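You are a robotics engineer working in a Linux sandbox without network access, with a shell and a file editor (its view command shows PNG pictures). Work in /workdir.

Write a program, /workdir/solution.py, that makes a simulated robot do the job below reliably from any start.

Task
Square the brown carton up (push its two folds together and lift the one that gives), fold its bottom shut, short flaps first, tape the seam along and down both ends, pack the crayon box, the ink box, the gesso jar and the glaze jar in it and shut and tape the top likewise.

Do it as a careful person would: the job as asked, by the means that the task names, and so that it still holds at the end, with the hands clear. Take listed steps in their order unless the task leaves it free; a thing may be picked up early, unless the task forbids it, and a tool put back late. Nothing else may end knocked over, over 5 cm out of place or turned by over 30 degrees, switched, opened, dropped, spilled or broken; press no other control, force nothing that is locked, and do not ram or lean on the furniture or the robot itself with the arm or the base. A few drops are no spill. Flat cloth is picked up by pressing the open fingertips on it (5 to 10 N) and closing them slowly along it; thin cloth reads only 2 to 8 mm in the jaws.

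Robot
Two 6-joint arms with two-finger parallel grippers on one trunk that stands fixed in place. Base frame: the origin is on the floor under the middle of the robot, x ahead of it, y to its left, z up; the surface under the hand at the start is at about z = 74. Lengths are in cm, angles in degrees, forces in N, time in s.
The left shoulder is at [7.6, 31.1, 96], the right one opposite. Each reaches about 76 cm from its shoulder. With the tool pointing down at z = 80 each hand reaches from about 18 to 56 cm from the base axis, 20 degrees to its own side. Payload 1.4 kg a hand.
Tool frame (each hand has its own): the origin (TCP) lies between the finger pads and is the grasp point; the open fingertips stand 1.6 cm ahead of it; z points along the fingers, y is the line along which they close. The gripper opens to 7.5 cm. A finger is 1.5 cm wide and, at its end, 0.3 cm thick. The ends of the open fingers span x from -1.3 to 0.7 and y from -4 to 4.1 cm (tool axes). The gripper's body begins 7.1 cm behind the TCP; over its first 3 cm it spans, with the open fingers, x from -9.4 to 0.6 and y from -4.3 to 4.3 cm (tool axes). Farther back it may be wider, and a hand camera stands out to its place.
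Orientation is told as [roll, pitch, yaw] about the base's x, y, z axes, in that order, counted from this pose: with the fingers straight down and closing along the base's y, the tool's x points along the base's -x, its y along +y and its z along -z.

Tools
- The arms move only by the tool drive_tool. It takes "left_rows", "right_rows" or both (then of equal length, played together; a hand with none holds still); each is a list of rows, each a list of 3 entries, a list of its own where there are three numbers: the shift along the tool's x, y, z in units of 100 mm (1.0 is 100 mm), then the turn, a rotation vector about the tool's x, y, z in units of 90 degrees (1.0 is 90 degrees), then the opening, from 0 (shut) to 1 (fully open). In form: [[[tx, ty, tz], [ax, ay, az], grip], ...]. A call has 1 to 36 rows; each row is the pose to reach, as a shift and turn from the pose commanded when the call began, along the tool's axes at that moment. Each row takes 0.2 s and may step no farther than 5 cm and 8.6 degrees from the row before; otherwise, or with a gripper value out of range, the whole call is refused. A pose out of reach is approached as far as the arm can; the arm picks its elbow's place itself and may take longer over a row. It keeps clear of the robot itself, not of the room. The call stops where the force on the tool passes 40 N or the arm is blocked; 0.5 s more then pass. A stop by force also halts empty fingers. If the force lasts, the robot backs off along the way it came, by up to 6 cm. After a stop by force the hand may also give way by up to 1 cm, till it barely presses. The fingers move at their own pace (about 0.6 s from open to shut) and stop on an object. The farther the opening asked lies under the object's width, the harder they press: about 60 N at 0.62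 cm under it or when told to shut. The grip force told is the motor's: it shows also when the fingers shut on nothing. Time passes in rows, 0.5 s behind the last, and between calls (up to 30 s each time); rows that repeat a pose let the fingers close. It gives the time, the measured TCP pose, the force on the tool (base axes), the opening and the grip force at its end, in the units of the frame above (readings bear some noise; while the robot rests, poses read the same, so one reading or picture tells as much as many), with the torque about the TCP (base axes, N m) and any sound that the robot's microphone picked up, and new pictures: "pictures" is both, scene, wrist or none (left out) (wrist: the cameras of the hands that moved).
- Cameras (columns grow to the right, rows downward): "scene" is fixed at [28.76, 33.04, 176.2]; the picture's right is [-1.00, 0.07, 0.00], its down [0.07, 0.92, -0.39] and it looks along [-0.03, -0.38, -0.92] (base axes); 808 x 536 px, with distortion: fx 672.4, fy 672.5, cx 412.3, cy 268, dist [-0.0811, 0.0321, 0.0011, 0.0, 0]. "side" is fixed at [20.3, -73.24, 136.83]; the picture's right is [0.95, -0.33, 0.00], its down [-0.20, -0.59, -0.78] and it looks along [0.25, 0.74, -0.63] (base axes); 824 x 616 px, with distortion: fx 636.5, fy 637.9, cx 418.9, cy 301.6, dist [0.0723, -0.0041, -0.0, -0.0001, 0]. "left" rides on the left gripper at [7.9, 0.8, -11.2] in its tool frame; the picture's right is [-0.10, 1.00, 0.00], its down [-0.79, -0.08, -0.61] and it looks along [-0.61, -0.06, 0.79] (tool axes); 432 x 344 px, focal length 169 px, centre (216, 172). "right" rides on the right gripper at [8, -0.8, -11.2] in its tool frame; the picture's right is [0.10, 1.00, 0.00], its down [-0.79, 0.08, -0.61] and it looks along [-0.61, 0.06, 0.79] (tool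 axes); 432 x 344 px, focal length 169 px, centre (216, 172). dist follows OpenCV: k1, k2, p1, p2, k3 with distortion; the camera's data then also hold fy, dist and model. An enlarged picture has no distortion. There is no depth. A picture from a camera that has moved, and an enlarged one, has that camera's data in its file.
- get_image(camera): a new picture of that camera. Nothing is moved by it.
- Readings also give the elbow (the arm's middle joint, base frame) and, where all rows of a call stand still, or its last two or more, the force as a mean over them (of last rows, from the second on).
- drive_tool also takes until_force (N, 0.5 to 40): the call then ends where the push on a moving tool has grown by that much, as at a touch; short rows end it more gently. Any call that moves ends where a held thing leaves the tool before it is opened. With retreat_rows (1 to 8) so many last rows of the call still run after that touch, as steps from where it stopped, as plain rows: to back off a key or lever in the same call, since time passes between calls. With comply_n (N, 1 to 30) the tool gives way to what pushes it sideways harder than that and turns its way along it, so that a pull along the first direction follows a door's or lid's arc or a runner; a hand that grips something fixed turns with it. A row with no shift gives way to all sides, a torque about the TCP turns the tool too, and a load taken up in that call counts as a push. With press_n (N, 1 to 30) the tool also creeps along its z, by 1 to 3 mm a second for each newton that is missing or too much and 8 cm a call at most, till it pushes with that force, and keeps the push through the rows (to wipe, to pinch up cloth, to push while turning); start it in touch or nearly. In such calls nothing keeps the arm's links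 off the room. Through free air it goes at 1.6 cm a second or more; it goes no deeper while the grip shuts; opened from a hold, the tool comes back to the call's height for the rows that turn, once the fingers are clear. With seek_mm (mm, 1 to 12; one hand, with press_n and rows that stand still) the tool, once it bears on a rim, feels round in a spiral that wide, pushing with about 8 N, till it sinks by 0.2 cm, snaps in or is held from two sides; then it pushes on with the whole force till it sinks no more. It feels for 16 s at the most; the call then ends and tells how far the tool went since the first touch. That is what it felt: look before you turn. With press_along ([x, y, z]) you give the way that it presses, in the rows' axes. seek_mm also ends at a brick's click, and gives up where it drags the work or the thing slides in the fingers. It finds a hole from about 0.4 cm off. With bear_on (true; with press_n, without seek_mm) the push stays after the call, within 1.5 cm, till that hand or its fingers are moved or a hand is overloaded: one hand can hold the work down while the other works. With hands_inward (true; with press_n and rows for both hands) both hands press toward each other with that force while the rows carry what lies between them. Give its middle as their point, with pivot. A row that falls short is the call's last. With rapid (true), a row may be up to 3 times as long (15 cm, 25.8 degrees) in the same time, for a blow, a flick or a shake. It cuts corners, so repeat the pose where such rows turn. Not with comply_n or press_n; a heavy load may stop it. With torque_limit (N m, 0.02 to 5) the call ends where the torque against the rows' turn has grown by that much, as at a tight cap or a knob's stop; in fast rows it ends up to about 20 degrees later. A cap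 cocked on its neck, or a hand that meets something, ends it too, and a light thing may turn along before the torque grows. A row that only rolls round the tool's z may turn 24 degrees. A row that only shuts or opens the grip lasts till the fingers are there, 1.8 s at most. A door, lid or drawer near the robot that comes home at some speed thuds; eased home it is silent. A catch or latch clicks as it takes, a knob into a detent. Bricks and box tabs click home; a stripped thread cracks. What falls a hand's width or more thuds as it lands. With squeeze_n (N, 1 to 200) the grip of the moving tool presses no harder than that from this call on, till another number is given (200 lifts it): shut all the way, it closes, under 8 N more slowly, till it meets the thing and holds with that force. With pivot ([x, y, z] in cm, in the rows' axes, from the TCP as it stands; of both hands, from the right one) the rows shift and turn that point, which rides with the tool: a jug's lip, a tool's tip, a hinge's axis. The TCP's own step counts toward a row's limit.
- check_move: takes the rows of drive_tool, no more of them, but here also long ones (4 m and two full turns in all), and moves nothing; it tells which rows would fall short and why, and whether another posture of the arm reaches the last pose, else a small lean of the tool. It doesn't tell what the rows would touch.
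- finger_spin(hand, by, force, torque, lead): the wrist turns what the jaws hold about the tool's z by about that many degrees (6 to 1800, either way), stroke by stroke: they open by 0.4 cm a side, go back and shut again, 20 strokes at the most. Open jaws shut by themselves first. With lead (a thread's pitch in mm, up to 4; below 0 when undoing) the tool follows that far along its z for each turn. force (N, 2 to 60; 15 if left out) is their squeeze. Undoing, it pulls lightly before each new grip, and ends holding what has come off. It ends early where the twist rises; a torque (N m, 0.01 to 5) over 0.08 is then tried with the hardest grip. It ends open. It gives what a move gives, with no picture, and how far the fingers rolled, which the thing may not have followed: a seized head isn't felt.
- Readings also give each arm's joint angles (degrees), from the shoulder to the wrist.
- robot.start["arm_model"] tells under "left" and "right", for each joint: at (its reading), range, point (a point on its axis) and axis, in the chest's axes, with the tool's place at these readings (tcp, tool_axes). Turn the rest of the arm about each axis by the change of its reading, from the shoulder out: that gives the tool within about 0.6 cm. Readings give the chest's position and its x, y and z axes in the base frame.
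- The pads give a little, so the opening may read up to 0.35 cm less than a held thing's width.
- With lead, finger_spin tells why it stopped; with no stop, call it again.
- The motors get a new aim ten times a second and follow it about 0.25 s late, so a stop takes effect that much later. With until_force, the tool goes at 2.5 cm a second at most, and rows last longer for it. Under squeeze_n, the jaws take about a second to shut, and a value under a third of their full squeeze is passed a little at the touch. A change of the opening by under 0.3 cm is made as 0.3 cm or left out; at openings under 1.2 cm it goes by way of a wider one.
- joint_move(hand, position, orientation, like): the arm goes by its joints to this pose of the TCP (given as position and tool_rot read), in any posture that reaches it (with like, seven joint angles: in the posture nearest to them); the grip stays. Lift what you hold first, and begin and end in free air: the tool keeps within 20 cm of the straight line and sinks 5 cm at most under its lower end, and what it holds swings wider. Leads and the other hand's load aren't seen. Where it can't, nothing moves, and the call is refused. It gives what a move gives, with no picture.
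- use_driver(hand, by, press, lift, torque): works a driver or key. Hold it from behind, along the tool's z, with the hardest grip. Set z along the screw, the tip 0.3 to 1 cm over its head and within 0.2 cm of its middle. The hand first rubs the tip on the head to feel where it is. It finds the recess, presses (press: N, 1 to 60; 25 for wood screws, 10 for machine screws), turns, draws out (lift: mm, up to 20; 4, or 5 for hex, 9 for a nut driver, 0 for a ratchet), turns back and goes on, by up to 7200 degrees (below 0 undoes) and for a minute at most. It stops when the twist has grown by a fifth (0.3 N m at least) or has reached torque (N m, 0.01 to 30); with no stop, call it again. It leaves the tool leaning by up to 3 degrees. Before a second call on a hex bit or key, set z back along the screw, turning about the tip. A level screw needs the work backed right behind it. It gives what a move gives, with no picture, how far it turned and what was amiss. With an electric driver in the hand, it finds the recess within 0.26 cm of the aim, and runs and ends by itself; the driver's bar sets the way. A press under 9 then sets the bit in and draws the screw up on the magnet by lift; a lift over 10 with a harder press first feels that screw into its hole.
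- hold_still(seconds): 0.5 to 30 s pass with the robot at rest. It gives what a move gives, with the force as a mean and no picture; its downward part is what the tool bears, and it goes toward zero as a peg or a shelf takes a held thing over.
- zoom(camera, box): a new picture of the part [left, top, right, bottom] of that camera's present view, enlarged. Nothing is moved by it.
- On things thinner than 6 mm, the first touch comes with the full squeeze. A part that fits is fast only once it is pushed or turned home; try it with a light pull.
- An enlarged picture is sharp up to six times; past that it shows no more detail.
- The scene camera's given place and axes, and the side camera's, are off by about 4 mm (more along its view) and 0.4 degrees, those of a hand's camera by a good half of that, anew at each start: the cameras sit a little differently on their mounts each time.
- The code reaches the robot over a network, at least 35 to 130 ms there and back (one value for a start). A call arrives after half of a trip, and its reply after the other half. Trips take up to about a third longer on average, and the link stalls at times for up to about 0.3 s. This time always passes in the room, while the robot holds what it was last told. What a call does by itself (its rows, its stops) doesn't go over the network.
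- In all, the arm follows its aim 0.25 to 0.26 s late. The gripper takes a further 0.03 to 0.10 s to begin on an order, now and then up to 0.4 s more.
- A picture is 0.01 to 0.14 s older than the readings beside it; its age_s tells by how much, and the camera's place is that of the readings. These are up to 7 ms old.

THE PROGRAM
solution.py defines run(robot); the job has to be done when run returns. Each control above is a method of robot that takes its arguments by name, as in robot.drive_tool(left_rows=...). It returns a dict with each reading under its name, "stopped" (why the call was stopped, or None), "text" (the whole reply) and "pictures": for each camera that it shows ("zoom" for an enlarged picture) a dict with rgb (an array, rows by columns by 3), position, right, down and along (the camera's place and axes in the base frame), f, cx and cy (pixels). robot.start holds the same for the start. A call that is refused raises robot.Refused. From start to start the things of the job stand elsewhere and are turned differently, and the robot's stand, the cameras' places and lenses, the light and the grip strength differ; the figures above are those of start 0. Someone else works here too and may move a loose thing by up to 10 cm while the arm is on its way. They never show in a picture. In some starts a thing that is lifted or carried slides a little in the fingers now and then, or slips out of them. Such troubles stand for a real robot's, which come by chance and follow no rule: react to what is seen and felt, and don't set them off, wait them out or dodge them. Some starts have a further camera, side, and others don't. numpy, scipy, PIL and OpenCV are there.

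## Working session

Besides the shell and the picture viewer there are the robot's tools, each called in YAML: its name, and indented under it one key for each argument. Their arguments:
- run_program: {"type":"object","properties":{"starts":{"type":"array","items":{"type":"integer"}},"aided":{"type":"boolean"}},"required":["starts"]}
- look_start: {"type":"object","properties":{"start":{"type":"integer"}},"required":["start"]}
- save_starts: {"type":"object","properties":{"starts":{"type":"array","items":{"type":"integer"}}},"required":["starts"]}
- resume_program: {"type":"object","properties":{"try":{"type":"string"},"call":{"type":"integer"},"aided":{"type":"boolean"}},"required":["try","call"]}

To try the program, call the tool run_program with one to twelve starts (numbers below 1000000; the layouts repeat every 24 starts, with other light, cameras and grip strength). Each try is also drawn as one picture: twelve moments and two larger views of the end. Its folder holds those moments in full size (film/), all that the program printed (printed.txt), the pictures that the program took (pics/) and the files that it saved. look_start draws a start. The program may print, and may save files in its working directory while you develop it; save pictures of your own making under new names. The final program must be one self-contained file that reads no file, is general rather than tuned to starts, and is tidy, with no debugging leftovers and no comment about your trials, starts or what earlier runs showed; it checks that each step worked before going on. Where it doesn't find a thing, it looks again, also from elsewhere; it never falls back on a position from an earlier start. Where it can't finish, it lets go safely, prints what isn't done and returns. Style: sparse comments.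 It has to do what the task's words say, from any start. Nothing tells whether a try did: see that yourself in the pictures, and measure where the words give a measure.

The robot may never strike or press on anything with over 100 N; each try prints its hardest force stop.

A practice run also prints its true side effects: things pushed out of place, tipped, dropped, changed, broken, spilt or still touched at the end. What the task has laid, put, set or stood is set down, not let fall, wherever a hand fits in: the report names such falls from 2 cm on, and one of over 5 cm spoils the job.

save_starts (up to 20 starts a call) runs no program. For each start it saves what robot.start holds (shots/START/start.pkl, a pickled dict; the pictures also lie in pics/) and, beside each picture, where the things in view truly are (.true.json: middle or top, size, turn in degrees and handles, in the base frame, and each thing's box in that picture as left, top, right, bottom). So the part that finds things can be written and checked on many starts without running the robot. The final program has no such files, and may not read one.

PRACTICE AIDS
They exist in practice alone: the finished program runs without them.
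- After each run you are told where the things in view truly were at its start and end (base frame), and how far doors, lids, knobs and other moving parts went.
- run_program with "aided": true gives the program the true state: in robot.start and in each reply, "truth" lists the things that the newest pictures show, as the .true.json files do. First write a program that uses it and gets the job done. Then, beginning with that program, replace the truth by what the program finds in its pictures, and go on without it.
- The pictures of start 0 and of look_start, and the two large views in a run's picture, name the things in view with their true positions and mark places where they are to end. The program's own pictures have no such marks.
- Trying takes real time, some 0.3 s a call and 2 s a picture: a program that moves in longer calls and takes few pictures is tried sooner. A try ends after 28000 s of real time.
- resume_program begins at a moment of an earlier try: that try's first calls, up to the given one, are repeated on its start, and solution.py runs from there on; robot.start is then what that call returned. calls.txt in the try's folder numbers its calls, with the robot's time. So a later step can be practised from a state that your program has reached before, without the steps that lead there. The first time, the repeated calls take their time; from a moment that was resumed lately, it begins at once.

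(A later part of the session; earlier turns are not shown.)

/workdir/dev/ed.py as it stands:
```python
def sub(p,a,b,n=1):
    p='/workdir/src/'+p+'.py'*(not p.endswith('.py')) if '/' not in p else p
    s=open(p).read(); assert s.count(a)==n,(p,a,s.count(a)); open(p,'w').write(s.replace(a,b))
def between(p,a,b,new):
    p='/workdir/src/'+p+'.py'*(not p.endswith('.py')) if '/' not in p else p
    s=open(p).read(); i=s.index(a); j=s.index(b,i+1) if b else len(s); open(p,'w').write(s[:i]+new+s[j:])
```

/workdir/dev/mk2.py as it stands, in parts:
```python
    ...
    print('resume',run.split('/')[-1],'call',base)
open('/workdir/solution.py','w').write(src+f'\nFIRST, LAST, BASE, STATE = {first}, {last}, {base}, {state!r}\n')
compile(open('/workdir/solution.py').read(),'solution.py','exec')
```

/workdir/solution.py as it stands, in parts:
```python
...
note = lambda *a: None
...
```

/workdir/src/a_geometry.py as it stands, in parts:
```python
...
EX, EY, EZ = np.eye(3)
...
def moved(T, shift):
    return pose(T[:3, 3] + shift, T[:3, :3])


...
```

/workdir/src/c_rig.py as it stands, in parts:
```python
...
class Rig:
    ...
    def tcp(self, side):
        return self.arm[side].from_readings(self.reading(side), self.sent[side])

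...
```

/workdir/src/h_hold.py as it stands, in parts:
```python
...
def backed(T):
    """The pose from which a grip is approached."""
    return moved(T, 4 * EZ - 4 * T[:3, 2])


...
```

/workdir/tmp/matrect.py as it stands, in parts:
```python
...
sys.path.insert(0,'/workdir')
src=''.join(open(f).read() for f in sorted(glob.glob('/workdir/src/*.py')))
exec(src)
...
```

```bash
cd /workdir; python3 - <<'E'
import sys; sys.path.insert(0,'/workdir/dev')
from ed import sub, between
sub('i_tape',"{'left': moved(rig.tcp('left'), 4 * EZ)}, cm=1.5)","{'left': backed(rig.tcp('left'))}, cm=1.5)")
sub('f_bench',"            for _ in range(4):\n                thing.x = np.r_","            for _ in range(4 + 4 * attempt):\n                thing.x = np.r_")
import glob,re
for f in sorted(glob.glob('/workdir/runs/0[56]*/notes.txt')):
    step=None; out=[]; n=0
    for l in open(f):
        m=re.search(r'== (\d+)',l)
        if m: step=int(m.group(1)); n+=1
        m=re.search(r'STOP stopped in row (\d+) \((\w)\w+ hand\): the held',l)
        if m: out.append(f'{step}{m.group(2)}:row{m.group(1)}')
        if 'THUD' in l: out.append('T')
        if 'does not sit' in l: out.append(f'{step}:slid')
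    if out: print(f.split('/')[-2],n,*out)
E
```

```text
055_start27 11 10r:row10 T
056_start37 18 17r:row5
056_start47 19 6r:row5
056_start66 19 11l:row10
057_start55 19 12r:row13 T
057_start58 18 6r:row5 11l:row14 T
063_start64 19 11l:row1 11l:row21
063_start67 19 12r:row5
063_start69 11 T
063_start71 19 11r:row4 17:slid
064_start75 19 13r:row1
064_start76 19 11r:row4
064_start82 19 11r:row5 11r:row13 T 12r:row7 T
064_start96 19 11l:row5 11l:row5 12r:row5 T
069_start102 19 10l:row12 T
069_start106 19 11l:row5 12r:row1
069_start113 19 6r:row5 11r:row5 11r:row5 13l:row4
069_start115 19 6r:row5 17:slid
069_start117 19 11r:row4
```

```bash
cd /workdir; python3 - <<'E'
import sys; sys.path.insert(0,'/workdir/dev')
from ed import sub, between
sub('k_job','''        except Trouble as trouble:
            print(f'Giving up''','''        except (Trouble, robot.Refused) as trouble:
            print(f'Giving up''')
sub('k_job','''            except Trouble as trouble:
                print(f'While letting go''','''            except (Trouble, self.rig.robot.Refused) as trouble:
                print(f'While letting go''')
E
cat > dev/final.py <<'E'
"""Builds the clean solution.py."""
import glob,re,ast
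parts=[open(f).read().strip('\n') for f in sorted(glob.glob('/workdir/src/*.py'))]
src='\n\n\n'.join(parts)+'\n'
src=re.sub(r'(?m)^ *note(\(| = ).*\n','',src)
src=re.sub(r'\n{4,}','\n\n\n',src)
assert 'note' not in src
ast.parse(src)
open('/workdir/solution.py','w').write(src)
print(len(src.splitlines()),'lines; longest',max(map(len,src.splitlines())))
E
python3 dev/final.py; python3 -m pyflakes solution.py 2>&1 | head; grep -n "#" solution.py | grep -v "^.*# ----" | cut -c1-170; awk 'length>140' solution.py | wc -l
```

```text
1888 lines; longest 148
python3.13: No module named pyflakes
152:    # Degrees per N m: what the motors give, and what gives behind them without showing in the readings.
233:# Ranges of hue (degrees), saturation and value.
543:            # A stretched arm has to swing its elbow far for a short step, and would stray if it hurried.
650:# Varied postures from which the hand cameras see the table.
658:# Expected errors: joint offsets, camera mount and stand of each arm, then the scene camera.
815:# The tape gun as it lies, from under the middle of its roll; x runs from the handle toward the roller.
1112:# The corner of the shut fingertips that leads when a hand leans outward.
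1115:# Card springs back less the longer it has been held bent.
1117:# Where the carton is best placed for each kind of work, and at what yaws.
1205:        # Set askew, the fingertips are nearer on a turned carton, and keep an untaped one from folding flat again.
1462:# The hand on the gun's handle: grips to turn it on the table, and the grip to work with.
1465:# Where the roller's middle runs, from the middle of the seam, and how hard it has to press for the tape to stick.
1636:                    # Tape is redder than the card on both sides of it.
1656:# The middle of what the pads hold a low thing by.
1658:# For each thing its end of the carton, its row and the pitches of the hand that suit. The hand is nearly as long
1659:# as the opening, so its pitch decides how far from the end the fingers come down.
1683:        # The hand leans off the wall; less in the near row, or the wrist's motor would land on the far flap.
1711:        # The jaws have turned the thing square to themselves.
8
```

run_program:
  starts: [201,203,204,205,206,207,208,212,215,217,219,221]

```text
start 201: the program ran to its end; ended at 1288 s after 528 calls; force stops 0; side effects: none; picture: runs/070_start201/film.png
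truly, at the start (base frame, cm): brown carton middle [51.0, -7.7, 74.2], turned -92.0 degrees; crayon box middle [49.2, 14.3, 75.2], turned -65.0 degrees; brown carton inside top [46.5, -7.6, 82.3], turned -92.0 degrees; ink box middle [63.3, 19.8, 75.8], turned 153.0 degrees; gesso jar middle [36.2, 10.1, 76.0], turned -54.0 degrees; glaze jar middle [36.6, 21.4, 76.0], turned -77.0 degrees; brown carton left bottom flap middle [42.3, -4.4, 74.8], turned to 0.0 degrees (shut 90.0, open 0.0); brown carton front bottom flap middle [41.9, -7.4, 74.2], turned to 0.0 degrees (shut 90.0, open 0.0); brown carton back bottom flap middle [41.3, -23.4, 75.1], turned to 0.0 degrees (shut 90.0, open 0.0); brown carton left wall middle [51.1, -4.7, 74.8], turned to 2.0 degrees (shut 90.0, open 0.0); brown carton right bottom flap middle [41.6, -26.4, 74.5], turned to -0.0 degrees (shut 90.0, open 0.0); brown carton back wall middle [50.5, -23.7, 75.1], turned to 178.0 degrees (shut 90.0, open 0.0); brown carton right wall middle [50.4, -26.7, 74.5], turned to 2.0 degrees (shut 90.0, open 0.0); brown carton left top flap middle [59.8, -5.0, 74.8], turned to 0.0 degrees (shut 90.0, open 0.0); brown carton front top flap middle [60.1, -8.0, 74.2], turned to 0.0 degrees (shut 90.0, open 0.0); brown carton back top flap middle [59.6, -24.0, 75.1], turned to 0.0 degrees (shut 90.0, open 0.0)
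truly, at the end (base frame, cm): brown carton middle [47.4, -8.6, 79.2], turned -45.0 degrees; crayon box middle [40.5, -8.5, 75.9], turned 131.0 degrees; brown carton inside top [41.6, -14.4, 74.8], turned -45.0 degrees; ink box middle [35.4, -12.3, 76.5], turned -44.0 degrees; gesso jar middle [47.1, -14.7, 76.7], turned -94.0 degrees; glaze jar middle [44.1, -21.4, 76.7], turned -164.0 degrees; ledge peg middle [37.5, -74.0, 75.8], turned -90.0 degrees; ledge peg middle [37.5, -78.5, 75.8], turned -90.0 degrees; easel top rail middle [50.0, -54.5, 74.7], turned 0.0 degrees; easel mast middle [50.4, -60.0, 74.6], turned -90.0 degrees; easel upright middle [50.5, -65.0, 74.7], turned -90.0 degrees; easel upright middle [50.5, -70.0, 74.7], turned -90.0 degrees; brass rail nut middle [37.5, -84.0, 74.7], turned 180.0 degrees; red tape gun middle [51.6, -42.0, 76.9], turned 2.0 degrees; brown carton back wall middle [35.8, -20.2, 79.2], turned to 90.2 degrees (shut 90.0, open 0.0); brown carton back top flap middle [38.7, -17.3, 84.3], turned to 90.1 degrees (shut 90.0, open 0.0)
truly, parts that move: brown carton left bottom flap turns from 90 (shut) to 0 (open) degrees: 0 at the start, 0 to 115.9 on the way, 89.7 at the end; brown carton front bottom flap turns from 90 (shut) to 0 (open) degrees: 0 at the start, -1 to 90.3 on the way, 90 at the end; brown carton back bottom flap turns from 90 (shut) to 0 (open) degrees: 0 at the start, -1.2 to 90.3 on the way, 90 at the end; brown carton left wall turns from 90 (shut) to 0 (open) degrees: 2 at the start, 2 to 135 on the way, 89.8 at the end; brown carton right bottom flap turns from 90 (shut) to 0 (open) degrees: -0 at the start, -0 to 117.4 on the way, 89.7 at the end; brown carton back wall turns from 90 (shut) to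 0 (open) degrees: 178 at the start, 45 to 178 on the way, 90.2 at the end; brown carton right wall turns from 90 (shut) to 0 (open) degrees: 2 at the start, 2 to 135 on the way, 89.8 at the end; brown carton left top flap turns from 90 (shut) to 0 (open) degrees: 0 at the start, -1.7 to 116.5 on the way, 90 at the end
The carton is packed and taped.

start 203: the program ran to its end; ended at 1254 s after 518 calls; force stops 0; side effects: none; picture: runs/070_start203/film.png
truly, at the start (base frame, cm): brown carton middle [42.0, -15.6, 74.2], turned -70.0 degrees; crayon box middle [49.1, 6.5, 75.2], turned -94.0 degrees; brown carton inside top [37.8, -17.1, 82.3], turned -70.0 degrees; ink box middle [59.7, 10.7, 75.8], turned -24.0 degrees; gesso jar middle [39.1, 5.7, 76.0], turned -86.0 degrees; glaze jar middle [39.4, 14.0, 76.0], turned -21.0 degrees; brown carton left bottom flap middle [32.7, -15.8, 74.8], turned to 0.0 degrees (shut 90.0, open 0.0); brown carton front bottom flap middle [33.4, -18.7, 74.2], turned to 0.0 degrees (shut 90.0, open 0.0); brown carton left wall middle [40.9, -12.8, 74.8], turned to 2.0 degrees (shut 90.0, open 0.0); brown carton back bottom flap middle [38.8, -33.8, 75.1], turned to 0.0 degrees (shut 90.0, open 0.0); brown carton left top flap middle [49.1, -9.8, 74.8], turned to 0.0 degrees (shut 90.0, open 0.0); brown carton back wall middle [47.4, -30.6, 75.1], turned to 178.0 degrees (shut 90.0, open 0.0); brown carton front top flap middle [50.5, -12.5, 74.2], turned to 0.0 degrees (shut 90.0, open 0.0); brown carton right bottom flap middle [40.2, -36.5, 74.5], turned to -0.0 degrees (shut 90.0, open 0.0); brown carton right wall middle [48.5, -33.5, 74.5], turned to 2.0 degrees (shut 90.0, open 0.0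); brown carton back top flap middle [56.0, -27.5, 75.1], turned to 0.0 degrees (shut 90.0, open 0.0)
truly, at the end (base frame, cm): brown carton middle [47.0, -10.3, 79.2], turned -45.0 degrees; crayon box middle [40.2, -10.2, 75.9], turned 132.0 degrees; brown carton inside top [41.2, -16.0, 74.8], turned -45.0 degrees; ink box middle [35.3, -14.1, 76.5], turned 137.0 degrees; gesso jar middle [46.5, -16.2, 76.7], turned -167.0 degrees; glaze jar middle [43.6, -22.4, 76.7], turned -68.0 degrees; easel top rail middle [50.0, -64.5, 74.7], turned 0.0 degrees; easel mast middle [50.4, -70.0, 74.6], turned -90.0 degrees; ledge peg middle [37.5, -84.0, 75.8], turned -90.0 degrees; brown carton back wall middle [35.4, -21.8, 79.2], turned to 90.3 degrees (shut 90.0, open 0.0); easel upright middle [50.5, -75.0, 74.7], turned -90.0 degrees; brown carton back top flap middle [38.3, -19.0, 84.3], turned to 90.1 degrees (shut 90.0, open 0.0); ledge peg middle [37.5, -88.5, 75.8], turned -90.0 degrees; brown carton right top flap middle [46.2, -21.1, 83.9], turned to 89.9 degrees (shut 90.0, open 0.0)
truly, parts that move: brown carton left bottom flap turns from 90 (shut) to 0 (open) degrees: 0 at the start, 0 to 115.1 on the way, 89.7 at the end; brown carton front bottom flap turns from 90 (shut) to 0 (open) degrees: 0 at the start, -1.3 to 90.3 on the way, 90 at the end; brown carton left wall turns from 90 (shut) to 0 (open) degrees: 2 at the start, 2 to 135 on the way, 89.7 at the end; brown carton back bottom flap turns from 90 (shut) to 0 (open) degrees: 0 at the start, -0.5 to 90.3 on the way, 90 at the end; brown carton left top flap turns from 90 (shut) to 0 (open) degrees: 0 at the start, -1.5 to 114 on the way, 89.9 at the end; brown carton back wall turns from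 90 (shut) to 0 (open) degrees: 178 at the start, 45 to 178 on the way, 90.3 at the end; brown carton front top flap turns from 90 (shut) to 0 (open) degrees: 0 at the start, -0.6 to 90.3 on the way, 90.2 at the end; brown carton right bottom flap turns from 90 (shut) to 0 (open) degrees: -0 at the start, -0 to 116.9 on the way, 89.7 at the end
The carton is packed and taped.

start 204: the program ran to its end; ended at 1223 s after 512 calls; force stops 0; side effects: none; picture: runs/070_start204/film.png
truly, at the start (base frame, cm): brown carton middle [41.3, -13.8, 74.2], turned -82.0 degrees; crayon box middle [43.4, 8.1, 75.2], turned -59.0 degrees; brown carton inside top [36.8, -14.4, 82.3], turned -82.0 degrees; ink box middle [61.2, 9.3, 75.8], turned -15.0 degrees; gesso jar middle [31.4, 2.0, 76.0], turned -92.0 degrees; glaze jar middle [33.1, 11.9, 76.0], turned -20.0 degrees; brown carton front bottom flap middle [32.2, -15.0, 74.2], turned to 0.0 degrees (shut 90.0, open 0.0); brown carton left bottom flap middle [32.2, -12.0, 74.8], turned to 0.0 degrees (shut 90.0, open 0.0); brown carton back bottom flap middle [34.3, -30.9, 75.1], turned to 0.0 degrees (shut 90.0, open 0.0); brown carton left wall middle [40.9, -10.8, 74.8], turned to 2.0 degrees (shut 90.0, open 0.0); brown carton back wall middle [43.4, -29.7, 75.1], turned to 178.0 degrees (shut 90.0, open 0.0); brown carton right bottom flap middle [35.1, -33.8, 74.5], turned to -0.0 degrees (shut 90.0, open 0.0); brown carton right wall middle [43.8, -32.7, 74.5], turned to 2.0 degrees (shut 90.0, open 0.0); brown carton front top flap middle [50.3, -12.6, 74.2], turned to 0.0 degrees (shut 90.0, open 0.0); brown carton left top flap middle [49.5, -9.7, 74.8], turned to 0.0 degrees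 (shut 90.0, open 0.0); brown carton back top flap middle [52.4, -28.5, 75.1], turned to 0.0 degrees (shut 90.0, open 0.0)
truly, at the end (base frame, cm): brown carton middle [46.4, -11.0, 79.2], turned -46.0 degrees; crayon box middle [39.4, -10.8, 75.9], turned -49.0 degrees; brown carton inside top [40.5, -16.7, 74.8], turned -46.0 degrees; ink box middle [34.4, -14.7, 76.5], turned 136.0 degrees; gesso jar middle [46.0, -17.2, 76.7], turned 149.0 degrees; glaze jar middle [43.1, -23.6, 76.7], turned -128.0 degrees; easel top rail middle [45.0, -64.5, 74.7], turned 0.0 degrees; easel mast middle [45.4, -70.0, 74.6], turned -90.0 degrees; red tape gun middle [51.2, -52.1, 76.9], turned -6.0 degrees; easel upright middle [45.5, -75.0, 74.7], turned -90.0 degrees; ledge peg middle [32.5, -84.0, 75.8], turned -90.0 degrees; brown carton back wall middle [34.7, -22.4, 79.2], turned to 90.2 degrees (shut 90.0, open 0.0); brown carton back top flap middle [37.6, -19.6, 84.3], turned to 90.1 degrees (shut 90.0, open 0.0); easel upright middle [45.5, -80.0, 74.7], turned -90.0 degrees; ledge peg middle [32.5, -88.5, 75.8], turned -90.0 degrees; brown carton right top flap middle [45.5, -21.8, 83.9], turned to 90.0 degrees (shut 90.0, open 0.0)
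truly, parts that move: brown carton front bottom flap turns from 90 (shut) to 0 (open) degrees: 0 at the start, -0.9 to 90.3 on the way, 90 at the end; brown carton left bottom flap turns from 90 (shut) to 0 (open) degrees: 0 at the start, 0 to 121.8 on the way, 89.7 at the end; brown carton back bottom flap turns from 90 (shut) to 0 (open) degrees: 0 at the start, -1.2 to 90.3 on the way, 90 at the end; brown carton left wall turns from 90 (shut) to 0 (open) degrees: 2 at the start, 2 to 135 on the way, 89.8 at the end; brown carton back wall turns from 90 (shut) to 0 (open) degrees: 178 at the start, 45 to 178 on the way, 90.2 at the end; brown carton right bottom flap turns from 90 (shut) to 0 (open) degrees: -0 at the start, -0 to 117.9 on the way, 89.7 at the end; brown carton right wall turns from 90 (shut) to 0 (open) degrees: 2 at the start, 2 to 135 on the way, 89.8 at the end; brown carton front top flap turns from 90 (shut) to 0 (open) degrees: 0 at the start, -1 to 90.3 on the way, 90.2 at the end
Trying again: the fingers missed the gesso jar.
The carton is packed and taped.

start 205: the program ran to its end; ended at 1197 s after 494 calls; force stops 0; side effects: none; picture: runs/070_start205/film.png
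truly, at the start (base frame, cm): brown carton middle [44.0, -8.5, 74.2], turned -90.0 degrees; crayon box middle [45.9, 9.9, 75.2], turned -130.0 degrees; brown carton inside top [39.5, -8.5, 82.3], turned -90.0 degrees; ink box middle [58.0, 14.1, 75.8], turned 30.0 degrees; gesso jar middle [28.5, 10.2, 76.0], turned 116.0 degrees; glaze jar middle [32.9, 18.5, 76.0], turned -66.0 degrees; brown carton front bottom flap middle [34.9, -8.5, 74.2], turned to 0.0 degrees (shut 90.0, open 0.0); brown carton left bottom flap middle [35.3, -5.5, 74.8], turned to 0.0 degrees (shut 90.0, open 0.0); brown carton back bottom flap middle [34.9, -24.5, 75.1], turned to 0.0 degrees (shut 90.0, open 0.0); brown carton right bottom flap middle [35.2, -27.5, 74.5], turned to -0.0 degrees (shut 90.0, open 0.0); brown carton left wall middle [44.0, -5.5, 74.8], turned to 2.0 degrees (shut 90.0, open 0.0); brown carton back wall middle [44.0, -24.5, 75.1], turned to 178.0 degrees (shut 90.0, open 0.0); brown carton right wall middle [44.0, -27.5, 74.5], turned to 2.0 degrees (shut 90.0, open 0.0); brown carton left top flap middle [52.7, -5.5, 74.8], turned to 0.0 degrees (shut 90.0, open 0.0); brown carton front top flap middle [53.1, -8.5, 74.2], turned to 0.0 degrees (shut 90.0, open 0.0); brown carton back top flap middle [53.1, -24.5, 75.1], turned to 0.0 degrees (shut 90.0, open 0.0)
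truly, at the end (base frame, cm): brown carton middle [47.0, -10.6, 79.2], turned -45.0 degrees; crayon box middle [40.1, -10.6, 75.9], turned -48.0 degrees; brown carton inside top [41.2, -16.3, 74.8], turned -45.0 degrees; ink box middle [35.4, -14.5, 76.5], turned 136.0 degrees; gesso jar middle [46.5, -16.7, 76.7], turned 14.0 degrees; glaze jar middle [43.6, -23.0, 76.7], turned -152.0 degrees; easel top rail middle [45.0, -59.5, 74.7], turned 0.0 degrees; easel mast middle [45.4, -65.0, 74.6], turned -90.0 degrees; ledge peg middle [32.5, -79.0, 75.8], turned -90.0 degrees; red tape gun middle [46.1, -45.8, 76.9], turned 0.0 degrees; easel upright middle [45.5, -70.0, 74.7], turned -90.0 degrees; ledge peg middle [32.5, -83.5, 75.8], turned -90.0 degrees; easel upright middle [45.5, -75.0, 74.7], turned -90.0 degrees; brown carton back wall middle [35.5, -22.2, 79.2], turned to 90.2 degrees (shut 90.0, open 0.0); brown carton back top flap middle [38.3, -19.3, 84.3], turned to 90.2 degrees (shut 90.0, open 0.0); brass rail nut middle [32.5, -89.0, 74.7], turned 180.0 degrees
truly, parts that move: brown carton front bottom flap turns from 90 (shut) to 0 (open) degrees: 0 at the start, -0.7 to 90.3 on the way, 90 at the end; brown carton left bottom flap turns from 90 (shut) to 0 (open) degrees: 0 at the start, 0 to 117.3 on the way, 89.7 at the end; brown carton back bottom flap turns from 90 (shut) to 0 (open) degrees: 0 at the start, 0 to 90.3 on the way, 90 at the end; brown carton right bottom flap turns from 90 (shut) to 0 (open) degrees: -0 at the start, -0 to 121.9 on the way, 89.7 at the end; brown carton left wall turns from 90 (shut) to 0 (open) degrees: 2 at the start, 2 to 135 on the way, 89.8 at the end; brown carton back wall turns from 90 (shut) to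 0 (open) degrees: 178 at the start, 45 to 178 on the way, 90.2 at the end; brown carton right wall turns from 90 (shut) to 0 (open) degrees: 2 at the start, 2 to 135 on the way, 89.8 at the end; brown carton left top flap turns from 90 (shut) to 0 (open) degrees: 0 at the start, -1.5 to 114.1 on the way, 90 at the end
The carton is packed and taped.

start 206: the program ran to its end; ended at 1345 s after 562 calls; force stops 0; side effects: none; picture: runs/070_start206/film.png
truly, at the start (base frame, cm): brown carton middle [46.4, -2.5, 74.2], turned -89.0 degrees; crayon box middle [54.1, 18.7, 75.2], turned -1.0 degrees; brown carton inside top [42.0, -2.6, 82.3], turned -89.0 degrees; ink box middle [66.9, 15.9, 75.8], turned -75.0 degrees; gesso jar middle [41.5, 14.7, 76.0], turned 11.0 degrees; glaze jar middle [42.2, 22.5, 76.0], turned -73.0 degrees; brown carton left bottom flap middle [37.6, 0.3, 74.8], turned to 0.0 degrees (shut 90.0, open 0.0); brown carton front bottom flap middle [37.3, -2.7, 74.2], turned to 0.0 degrees (shut 90.0, open 0.0); brown carton back bottom flap middle [37.7, -18.7, 75.1], turned to 0.0 degrees (shut 90.0, open 0.0); brown carton left wall middle [46.4, 0.6, 74.8], turned to 2.0 degrees (shut 90.0, open 0.0); brown carton right bottom flap middle [38.2, -21.7, 74.5], turned to -0.0 degrees (shut 90.0, open 0.0); brown carton back wall middle [46.8, -18.4, 75.1], turned to 178.0 degrees (shut 90.0, open 0.0); brown carton right wall middle [46.9, -21.5, 74.5], turned to 2.0 degrees (shut 90.0, open 0.0); brown carton left top flap middle [55.1, 0.8, 74.8], turned to 0.0 degrees (shut 90.0, open 0.0); brown carton front top flap middle [55.6, -2.2, 74.2], turned to 0.0 degrees (shut 90.0, open 0.0); brown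 carton back top flap middle [56.0, -18.2, 75.1], turned to 0.0 degrees (shut 90.0, open 0.0)
truly, at the end (base frame, cm): brown carton middle [51.6, -8.3, 79.2], turned -41.0 degrees; crayon box middle [44.5, -8.8, 75.9], turned 138.0 degrees; brown carton inside top [46.2, -14.5, 74.8], turned -41.0 degrees; ink box middle [40.1, -13.3, 76.5], turned 145.0 degrees; gesso jar middle [52.3, -14.8, 76.7], turned -64.0 degrees; glaze jar middle [49.7, -21.6, 76.7], turned -157.0 degrees; ledge peg middle [42.5, -74.0, 75.8], turned -90.0 degrees; ledge peg middle [42.5, -78.5, 75.8], turned -90.0 degrees; easel top rail middle [55.0, -54.5, 74.7], turned 0.0 degrees; easel mast middle [55.4, -60.0, 74.6], turned -90.0 degrees; easel upright middle [55.5, -65.0, 74.7], turned -90.0 degrees; brown carton back wall middle [40.9, -20.7, 79.2], turned to 90.2 degrees (shut 90.0, open 0.0); easel upright middle [55.5, -70.0, 74.7], turned -90.0 degrees; brass rail nut middle [42.5, -84.0, 74.7], turned 180.0 degrees
truly, parts that move: brown carton left bottom flap turns from 90 (shut) to 0 (open) degrees: 0 at the start, 0 to 116.1 on the way, 89.7 at the end; brown carton front bottom flap turns from 90 (shut) to 0 (open) degrees: 0 at the start, -1.7 to 90.3 on the way, 90 at the end; brown carton back bottom flap turns from 90 (shut) to 0 (open) degrees: 0 at the start, -0.8 to 90.3 on the way, 90 at the end; brown carton left wall turns from 90 (shut) to 0 (open) degrees: 2 at the start, 2 to 135 on the way, 89.8 at the end; brown carton right bottom flap turns from 90 (shut) to 0 (open) degrees: -0 at the start, -0 to 117.2 on the way, 89.7 at the end; brown carton back wall turns from 90 (shut) to 0 (open) degrees: 178 at the start, 45 to 178 on the way, 90.2 at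 the end; brown carton right wall turns from 90 (shut) to 0 (open) degrees: 2 at the start, 2 to 135 on the way, 89.8 at the end; brown carton left top flap turns from 90 (shut) to 0 (open) degrees: 0 at the start, -1.7 to 117.3 on the way, 89.9 at the end
Trying again: a move was cut short: stopped in row 6 (right hand): the held thing left the tool; the commanded pose is now the measured one.
Trying again: a move was cut short: stopped in row 4 (right hand): the held thing left the tool; the commanded pose is now the measured one.
The carton is packed and taped.

start 207: the program ran to its end; ended at 1241 s after 513 calls; force stops 0; side effects: none; picture: runs/070_start207/film.png
truly, at the start (base frame, cm): brown carton middle [44.0, -3.5, 74.2], turned -90.0 degrees; crayon box middle [43.5, 17.5, 75.2], turned -87.0 degrees; brown carton inside top [39.5, -3.5, 82.3], turned -90.0 degrees; ink box middle [55.8, 24.6, 75.8], turned -10.0 degrees; gesso jar middle [31.4, 11.0, 76.0], turned -83.0 degrees; glaze jar middle [34.5, 22.0, 76.0], turned -90.0 degrees; brown carton front bottom flap middle [34.9, -3.5, 74.2], turned to 0.0 degrees (shut 90.0, open 0.0); brown carton left bottom flap middle [35.3, -0.5, 74.8], turned to 0.0 degrees (shut 90.0, open 0.0); brown carton back bottom flap middle [34.9, -19.5, 75.1], turned to 0.0 degrees (shut 90.0, open 0.0); brown carton left wall middle [44.0, -0.5, 74.8], turned to 2.0 degrees (shut 90.0, open 0.0); brown carton right bottom flap middle [35.2, -22.5, 74.5], turned to -0.0 degrees (shut 90.0, open 0.0); brown carton back wall middle [44.0, -19.5, 75.1], turned to 178.0 degrees (shut 90.0, open 0.0); brown carton right wall middle [44.0, -22.5, 74.5], turned to 2.0 degrees (shut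 90.0, open 0.0); brown carton left top flap middle [52.7, -0.5, 74.8], turned to 0.0 degrees (shut 90.0, open 0.0); brown carton front top flap middle [53.1, -3.5, 74.2], turned to 0.0 degrees (shut 90.0, open 0.0); brown carton back top flap middle [53.1, -19.5, 75.1], turned to 0.0 degrees (shut 90.0, open 0.0)
truly, at the end (base frame, cm): brown carton middle [45.6, -9.1, 79.2], turned -45.0 degrees; crayon box middle [39.3, -8.5, 75.9], turned -51.0 degrees; brown carton inside top [39.8, -14.8, 74.8], turned -45.0 degrees; ink box middle [33.7, -12.8, 76.5], turned 135.0 degrees; gesso jar middle [45.1, -15.0, 76.7], turned -162.0 degrees; glaze jar middle [42.1, -21.4, 76.7], turned -177.0 degrees; ledge peg middle [32.5, -74.0, 75.8], turned -90.0 degrees; easel top rail middle [45.0, -54.5, 74.7], turned 0.0 degrees; easel mast middle [45.4, -60.0, 74.6], turned -90.0 degrees; easel upright middle [45.5, -65.0, 74.7], turned -90.0 degrees; ledge peg middle [32.5, -78.5, 75.8], turned -90.0 degrees; easel upright middle [45.5, -70.0, 74.7], turned -90.0 degrees; red tape gun middle [46.3, -41.1, 76.9], turned 0.0 degrees; brass rail nut middle [32.5, -84.0, 74.7], turned 180.0 degrees; brown carton back wall middle [34.0, -20.6, 79.2], turned to 90.3 degrees (shut 90.0, open 0.0); brown carton back top flap middle [36.9, -17.7, 84.3], turned to 90.1 degrees (shut 90.0, open 0.0)
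truly, parts that move: brown carton front bottom flap turns from 90 (shut) to 0 (open) degrees: 0 at the start, -1.3 to 90.3 on the way, 90 at the end; brown carton left bottom flap turns from 90 (shut) to 0 (open) degrees: 0 at the start, 0 to 115.8 on the way, 89.7 at the end; brown carton back bottom flap turns from 90 (shut) to 0 (open) degrees: 0 at the start, 0 to 90.3 on the way, 90 at the end; brown carton left wall turns from 90 (shut) to 0 (open) degrees: 2 at the start, 2 to 135 on the way, 89.7 at the end; brown carton right bottom flap turns from 90 (shut) to 0 (open) degrees: -0 at the start, -0 to 117.8 on the way, 89.7 at the end; brown carton back wall turns from 90 (shut) to 0 (open) degrees: 178 at the start, 45 to 178 on the way, 90.3 at the end; brown carton right wall turns from 90 (shut) to 0 (open) degrees: 2 at the start, 2 to 135 on the way, 89.7 at the end; brown carton left top flap turns from 90 (shut) to 0 (open) degrees: 0 at the start, -1.6 to 116.6 on the way, 89.9 at the end
Trying again: a move was cut short: stopped in row 5 (right hand): the held thing left the tool; the commanded pose is now the measured one.
The carton is packed and taped.

start 208: the program ran to its end; ended at 1277 s after 529 calls; force stops 0; side effects: none; picture: runs/070_start208/film.png
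truly, at the start (base frame, cm): brown carton middle [47.9, -2.8, 74.2], turned -106.0 degrees; crayon box middle [56.0, 18.1, 75.2], turned -96.0 degrees; brown carton inside top [43.6, -1.5, 82.3], turned -106.0 degrees; ink box middle [64.8, 20.7, 75.8], turned -77.0 degrees; gesso jar middle [46.6, 19.8, 76.0], turned -73.0 degrees; glaze jar middle [37.3, 21.4, 76.0], turned -5.0 degrees; brown carton back bottom flap middle [34.6, -15.6, 75.1], turned to 0.0 degrees (shut 90.0, open 0.0); brown carton right bottom flap middle [34.1, -18.6, 74.5], turned to -0.0 degrees (shut 90.0, open 0.0); brown carton back wall middle [43.4, -18.1, 75.1], turned to 178.0 degrees (shut 90.0, open 0.0); brown carton front bottom flap middle [39.1, -0.2, 74.2], turned to 0.0 degrees (shut 90.0, open 0.0); brown carton right wall middle [42.5, -21.1, 74.5], turned to 2.0 degrees (shut 90.0, open 0.0); brown carton left bottom flap middle [40.4, 2.6, 74.8], turned to 0.0 degrees (shut 90.0, open 0.0); brown carton left wall middle [48.7, 0.1, 74.8], turned to 2.0 degrees (shut 90.0, open 0.0); brown carton back top flap middle [52.1, -20.7, 75.1], turned to 0.0 degrees (shut 90.0, open 0.0); brown carton right top flap middle [50.9, -23.5, 74.5], turned to -0.0 degrees (shut 90.0, open 0.0); brown carton front top flap middle [56.6, -5.4, 74.2], turned to 0.0 degrees (shut 90.0, open 0.0)
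truly, at the end (base frame, cm): brown carton middle [47.7, -8.5, 79.2], turned -45.0 degrees; crayon box middle [40.5, -8.5, 75.9], turned 136.0 degrees; brown carton inside top [41.9, -14.3, 74.8], turned -45.0 degrees; ink box middle [35.8, -12.6, 76.5], turned 138.0 degrees; gesso jar middle [47.2, -14.6, 76.7], turned 147.0 degrees; glaze jar middle [44.5, -21.0, 76.7], turned -71.0 degrees; ledge peg middle [37.5, -74.0, 75.8], turned -90.0 degrees; ledge peg middle [37.5, -78.5, 75.8], turned -90.0 degrees; easel top rail middle [50.0, -54.5, 74.7], turned 0.0 degrees; easel mast middle [50.4, -60.0, 74.6], turned -90.0 degrees; easel upright middle [50.5, -65.0, 74.7], turned -90.0 degrees; easel upright middle [50.5, -70.0, 74.7], turned -90.0 degrees; brass rail nut middle [37.5, -84.0, 74.7], turned 180.0 degrees; brown carton back wall middle [36.2, -20.1, 79.2], turned to 90.3 degrees (shut 90.0, open 0.0); red tape gun middle [54.8, -44.3, 76.9], turned 1.0 degrees; brown carton back top flap middle [39.1, -17.2, 84.3], turned to 90.2 degrees (shut 90.0, open 0.0)
truly, parts that move: brown carton back bottom flap turns from 90 (shut) to 0 (open) degrees: 0 at the start, -0.7 to 90.3 on the way, 90 at the end; brown carton right bottom flap turns from 90 (shut) to 0 (open) degrees: -0 at the start, -0 to 117.1 on the way, 89.7 at the end; brown carton back wall turns from 90 (shut) to 0 (open) degrees: 178 at the start, 45 to 178 on the way, 90.3 at the end; brown carton front bottom flap turns from 90 (shut) to 0 (open) degrees: 0 at the start, -1.2 to 90.3 on the way, 90 at the end; brown carton right wall turns from 90 (shut) to 0 (open) degrees: 2 at the start, 2 to 135 on the way, 89.7 at the end; brown carton left bottom flap turns from 90 (shut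) to 0 (open) degrees: 0 at the start, 0 to 116.8 on the way, 89.7 at the end; brown carton left wall turns from 90 (shut) to 0 (open) degrees: 2 at the start, 2 to 135 on the way, 89.7 at the end; brown carton back top flap turns from 90 (shut) to 0 (open) degrees: 0 at the start, -0.9 to 90.3 on the way, 90.2 at the end
The carton is packed and taped.

start 212: the program ran to its end; ended at 1336 s after 543 calls; force stops 0; side effects: none; picture: runs/070_start212/film.png
truly, at the start (base frame, cm): brown carton middle [38.6, -2.8, 74.2], turned -87.0 degrees; crayon box middle [45.1, 20.2, 75.2], turned -86.0 degrees; brown carton inside top [34.1, -3.1, 82.3], turned -87.0 degrees; ink box middle [61.9, 15.7, 75.8], turned -19.0 degrees; gesso jar middle [35.9, 14.1, 76.0], turned -26.0 degrees; glaze jar middle [37.3, 21.9, 76.0], turned 95.0 degrees; brown carton front bottom flap middle [29.4, -3.3, 74.2], turned to 0.0 degrees (shut 90.0, open 0.0); brown carton left bottom flap middle [29.7, -0.3, 74.8], turned to 0.0 degrees (shut 90.0, open 0.0); brown carton left wall middle [38.4, 0.2, 74.8], turned to 2.0 degrees (shut 90.0, open 0.0); brown carton back bottom flap middle [30.2, -19.3, 75.1], turned to 0.0 degrees (shut 90.0, open 0.0); brown carton back wall middle [39.3, -18.8, 75.1], turned to 178.0 degrees (shut 90.0, open 0.0); brown carton left top flap middle [47.1, 0.6, 74.8], turned to 0.0 degrees (shut 90.0, open 0.0); brown carton front top flap middle [47.7, -2.4, 74.2], turned to 0.0 degrees (shut 90.0, open 0.0); brown carton back top flap middle [48.5, -18.4, 75.1], turned to 0.0 degrees (shut 90.0, open 0.0); brown carton right top flap middle [48.2, -21.4, 74.5], turned to -0.0 degrees (shut 90.0, open 0.0); leaflet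 middle [69.1, -11.5, 87.3], turned -90.0 degrees
truly, at the end (base frame, cm): brown carton middle [46.4, -6.2, 79.2], turned -45.0 degrees; crayon box middle [39.7, -6.2, 75.9], turned 131.0 degrees; brown carton inside top [40.7, -12.0, 74.8], turned -45.0 degrees; ink box middle [34.9, -10.2, 76.5], turned 137.0 degrees; gesso jar middle [46.0, -12.0, 76.7], turned -107.0 degrees; glaze jar middle [43.4, -18.6, 76.7], turned 10.0 degrees; ledge peg middle [32.5, -74.0, 75.8], turned -90.0 degrees; easel top rail middle [45.0, -54.5, 74.7], turned 0.0 degrees; easel mast middle [45.4, -60.0, 74.6], turned -90.0 degrees; easel upright middle [45.5, -65.0, 74.7], turned -90.0 degrees; ledge peg middle [32.5, -78.5, 75.8], turned -90.0 degrees; easel upright middle [45.5, -70.0, 74.7], turned -90.0 degrees; red tape gun middle [47.8, -44.1, 76.9], turned -3.0 degrees; brass rail nut middle [32.5, -84.0, 74.7], turned 180.0 degrees; brown carton back wall middle [35.0, -17.9, 79.2], turned to 90.3 degrees (shut 90.0, open 0.0); brass rail nut middle [32.5, -90.0, 74.7], turned 180.0 degrees
truly, parts that move: brown carton front bottom flap turns from 90 (shut) to 0 (open) degrees: 0 at the start, -1.1 to 90.3 on the way, 90 at the end; brown carton left bottom flap turns from 90 (shut) to 0 (open) degrees: 0 at the start, 0 to 116.1 on the way, 89.7 at the end; brown carton left wall turns from 90 (shut) to 0 (open) degrees: 2 at the start, 2 to 135 on the way, 89.7 at the end; brown carton back bottom flap turns from 90 (shut) to 0 (open) degrees: 0 at the start, -1 to 90.3 on the way, 90 at the end; brown carton back wall turns from 90 (shut) to 0 (open) degrees: 178 at the start, 45 to 178 on the way, 90.3 at the end; brown carton left top flap turns from 90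 (shut) to 0 (open) degrees: 0 at the start, -1.2 to 115.6 on the way, 90 at the end; brown carton front top flap turns from 90 (shut) to 0 (open) degrees: 0 at the start, -0.6 to 90.3 on the way, 90.3 at the end; brown carton back top flap turns from 90 (shut) to 0 (open) degrees: 0 at the start, -0.7 to 90.3 on the way, 90.1 at the end
The carton is packed and taped.

start 215: the program ran to its end; ended at 1256 s after 506 calls; force stops 0; side effects: none; picture: runs/070_start215/film.png
truly, at the start (base frame, cm): crayon box middle [50.9, 8.1, 75.2], turned 63.0 degrees; brown carton inside top [45.7, -13.5, 82.3], turned -92.0 degrees; ink box middle [65.8, 7.0, 75.8], turned 16.0 degrees; gesso jar middle [36.9, 5.5, 76.0], turned -102.0 degrees; glaze jar middle [38.1, 13.3, 76.0], turned -73.0 degrees; brown carton back bottom flap middle [40.4, -29.3, 75.1], turned to 0.0 degrees (shut 90.0, open 0.0); brown carton front bottom flap middle [41.0, -13.3, 74.2], turned to 0.0 degrees (shut 90.0, open 0.0); brown carton left bottom flap middle [41.5, -10.3, 74.8], turned to 0.0 degrees (shut 90.0, open 0.0); brown carton right bottom flap middle [40.6, -32.3, 74.5], turned to -0.0 degrees (shut 90.0, open 0.0); brown carton back wall middle [49.5, -29.7, 75.1], turned to 178.0 degrees (shut 90.0, open 0.0); brown carton left wall middle [50.2, -10.7, 74.8], turned to 2.0 degrees (shut 90.0, open 0.0); brown carton right wall middle [49.4, -32.7, 74.5], turned to 2.0 degrees (shut 90.0, open 0.0); brown carton back top flap middle [58.6, -30.0, 75.1], turned to 0.0 degrees (shut 90.0, open 0.0); brown carton front top flap middle [59.2, -14.1, 74.2], turned to 0.0 degrees (shut 90.0, open 0.0); brown carton left top flap middle [59.0, -11.0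, 74.8], turned to 0.0 degrees (shut 90.0, open 0.0); brown carton right top flap middle [58.1, -33.0, 74.5], turned to -0.0 degrees (shut 90.0, open 0.0)
truly, at the end (base frame, cm): brown carton middle [47.3, -10.0, 79.2], turned -45.0 degrees; crayon box middle [40.6, -9.9, 75.9], turned 128.0 degrees; brown carton inside top [41.5, -15.8, 74.8], turned -45.0 degrees; ink box middle [35.7, -13.8, 76.5], turned 136.0 degrees; gesso jar middle [46.7, -16.1, 76.7], turned 176.0 degrees; glaze jar middle [44.2, -22.4, 76.7], turned -120.0 degrees; easel top rail middle [50.0, -64.5, 74.7], turned 0.0 degrees; easel mast middle [50.4, -70.0, 74.6], turned -90.0 degrees; ledge peg middle [37.5, -84.0, 75.8], turned -90.0 degrees; brown carton back wall middle [35.7, -21.6, 79.2], turned to 90.2 degrees (shut 90.0, open 0.0); red tape gun middle [53.7, -50.8, 76.9], turned 0.0 degrees; easel upright middle [50.5, -75.0, 74.7], turned -90.0 degrees; brown carton back top flap middle [38.6, -18.7, 84.3], turned to 90.2 degrees (shut 90.0, open 0.0); ledge peg middle [37.5, -88.5, 75.8], turned -90.0 degrees; brown carton right top flap middle [46.5, -20.9, 83.9], turned to 90.0 degrees (shut 90.0, open 0.0)
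truly, parts that move: brown carton back bottom flap turns from 90 (shut) to 0 (open) degrees: 0 at the start, -0.8 to 90.3 on the way, 90 at the end; brown carton front bottom flap turns from 90 (shut) to 0 (open) degrees: 0 at the start, -1 to 90.3 on the way, 90 at the end; brown carton left bottom flap turns from 90 (shut) to 0 (open) degrees: 0 at the start, 0 to 116.6 on the way, 89.7 at the end; brown carton right bottom flap turns from 90 (shut) to 0 (open) degrees: -0 at the start, -0 to 117.9 on the way, 89.7 at the end; brown carton back wall turns from 90 (shut) to 0 (open) degrees: 178 at the start, 45 to 178 on the way, 90.2 at the end; brown carton left wall turns from 90 (shut) to 0 (open) degrees: 2 at the start, 2 to 135 on the way, 89.8 at the end; brown carton right wall turns from 90 (shut) to 0 (open) degrees: 2 at the start, 2 to 135 on the way, 89.8 at the end; brown carton back top flap turns from 90 (shut) to 0 (open) degrees: 0 at the start, -1.2 to 90.3 on the way, 90.2 at the end
The carton is packed and taped.

start 217: the program ran to its end; ended at 1435 s after 608 calls; force stops 0; side effects: none; picture: runs/070_start217/film.png
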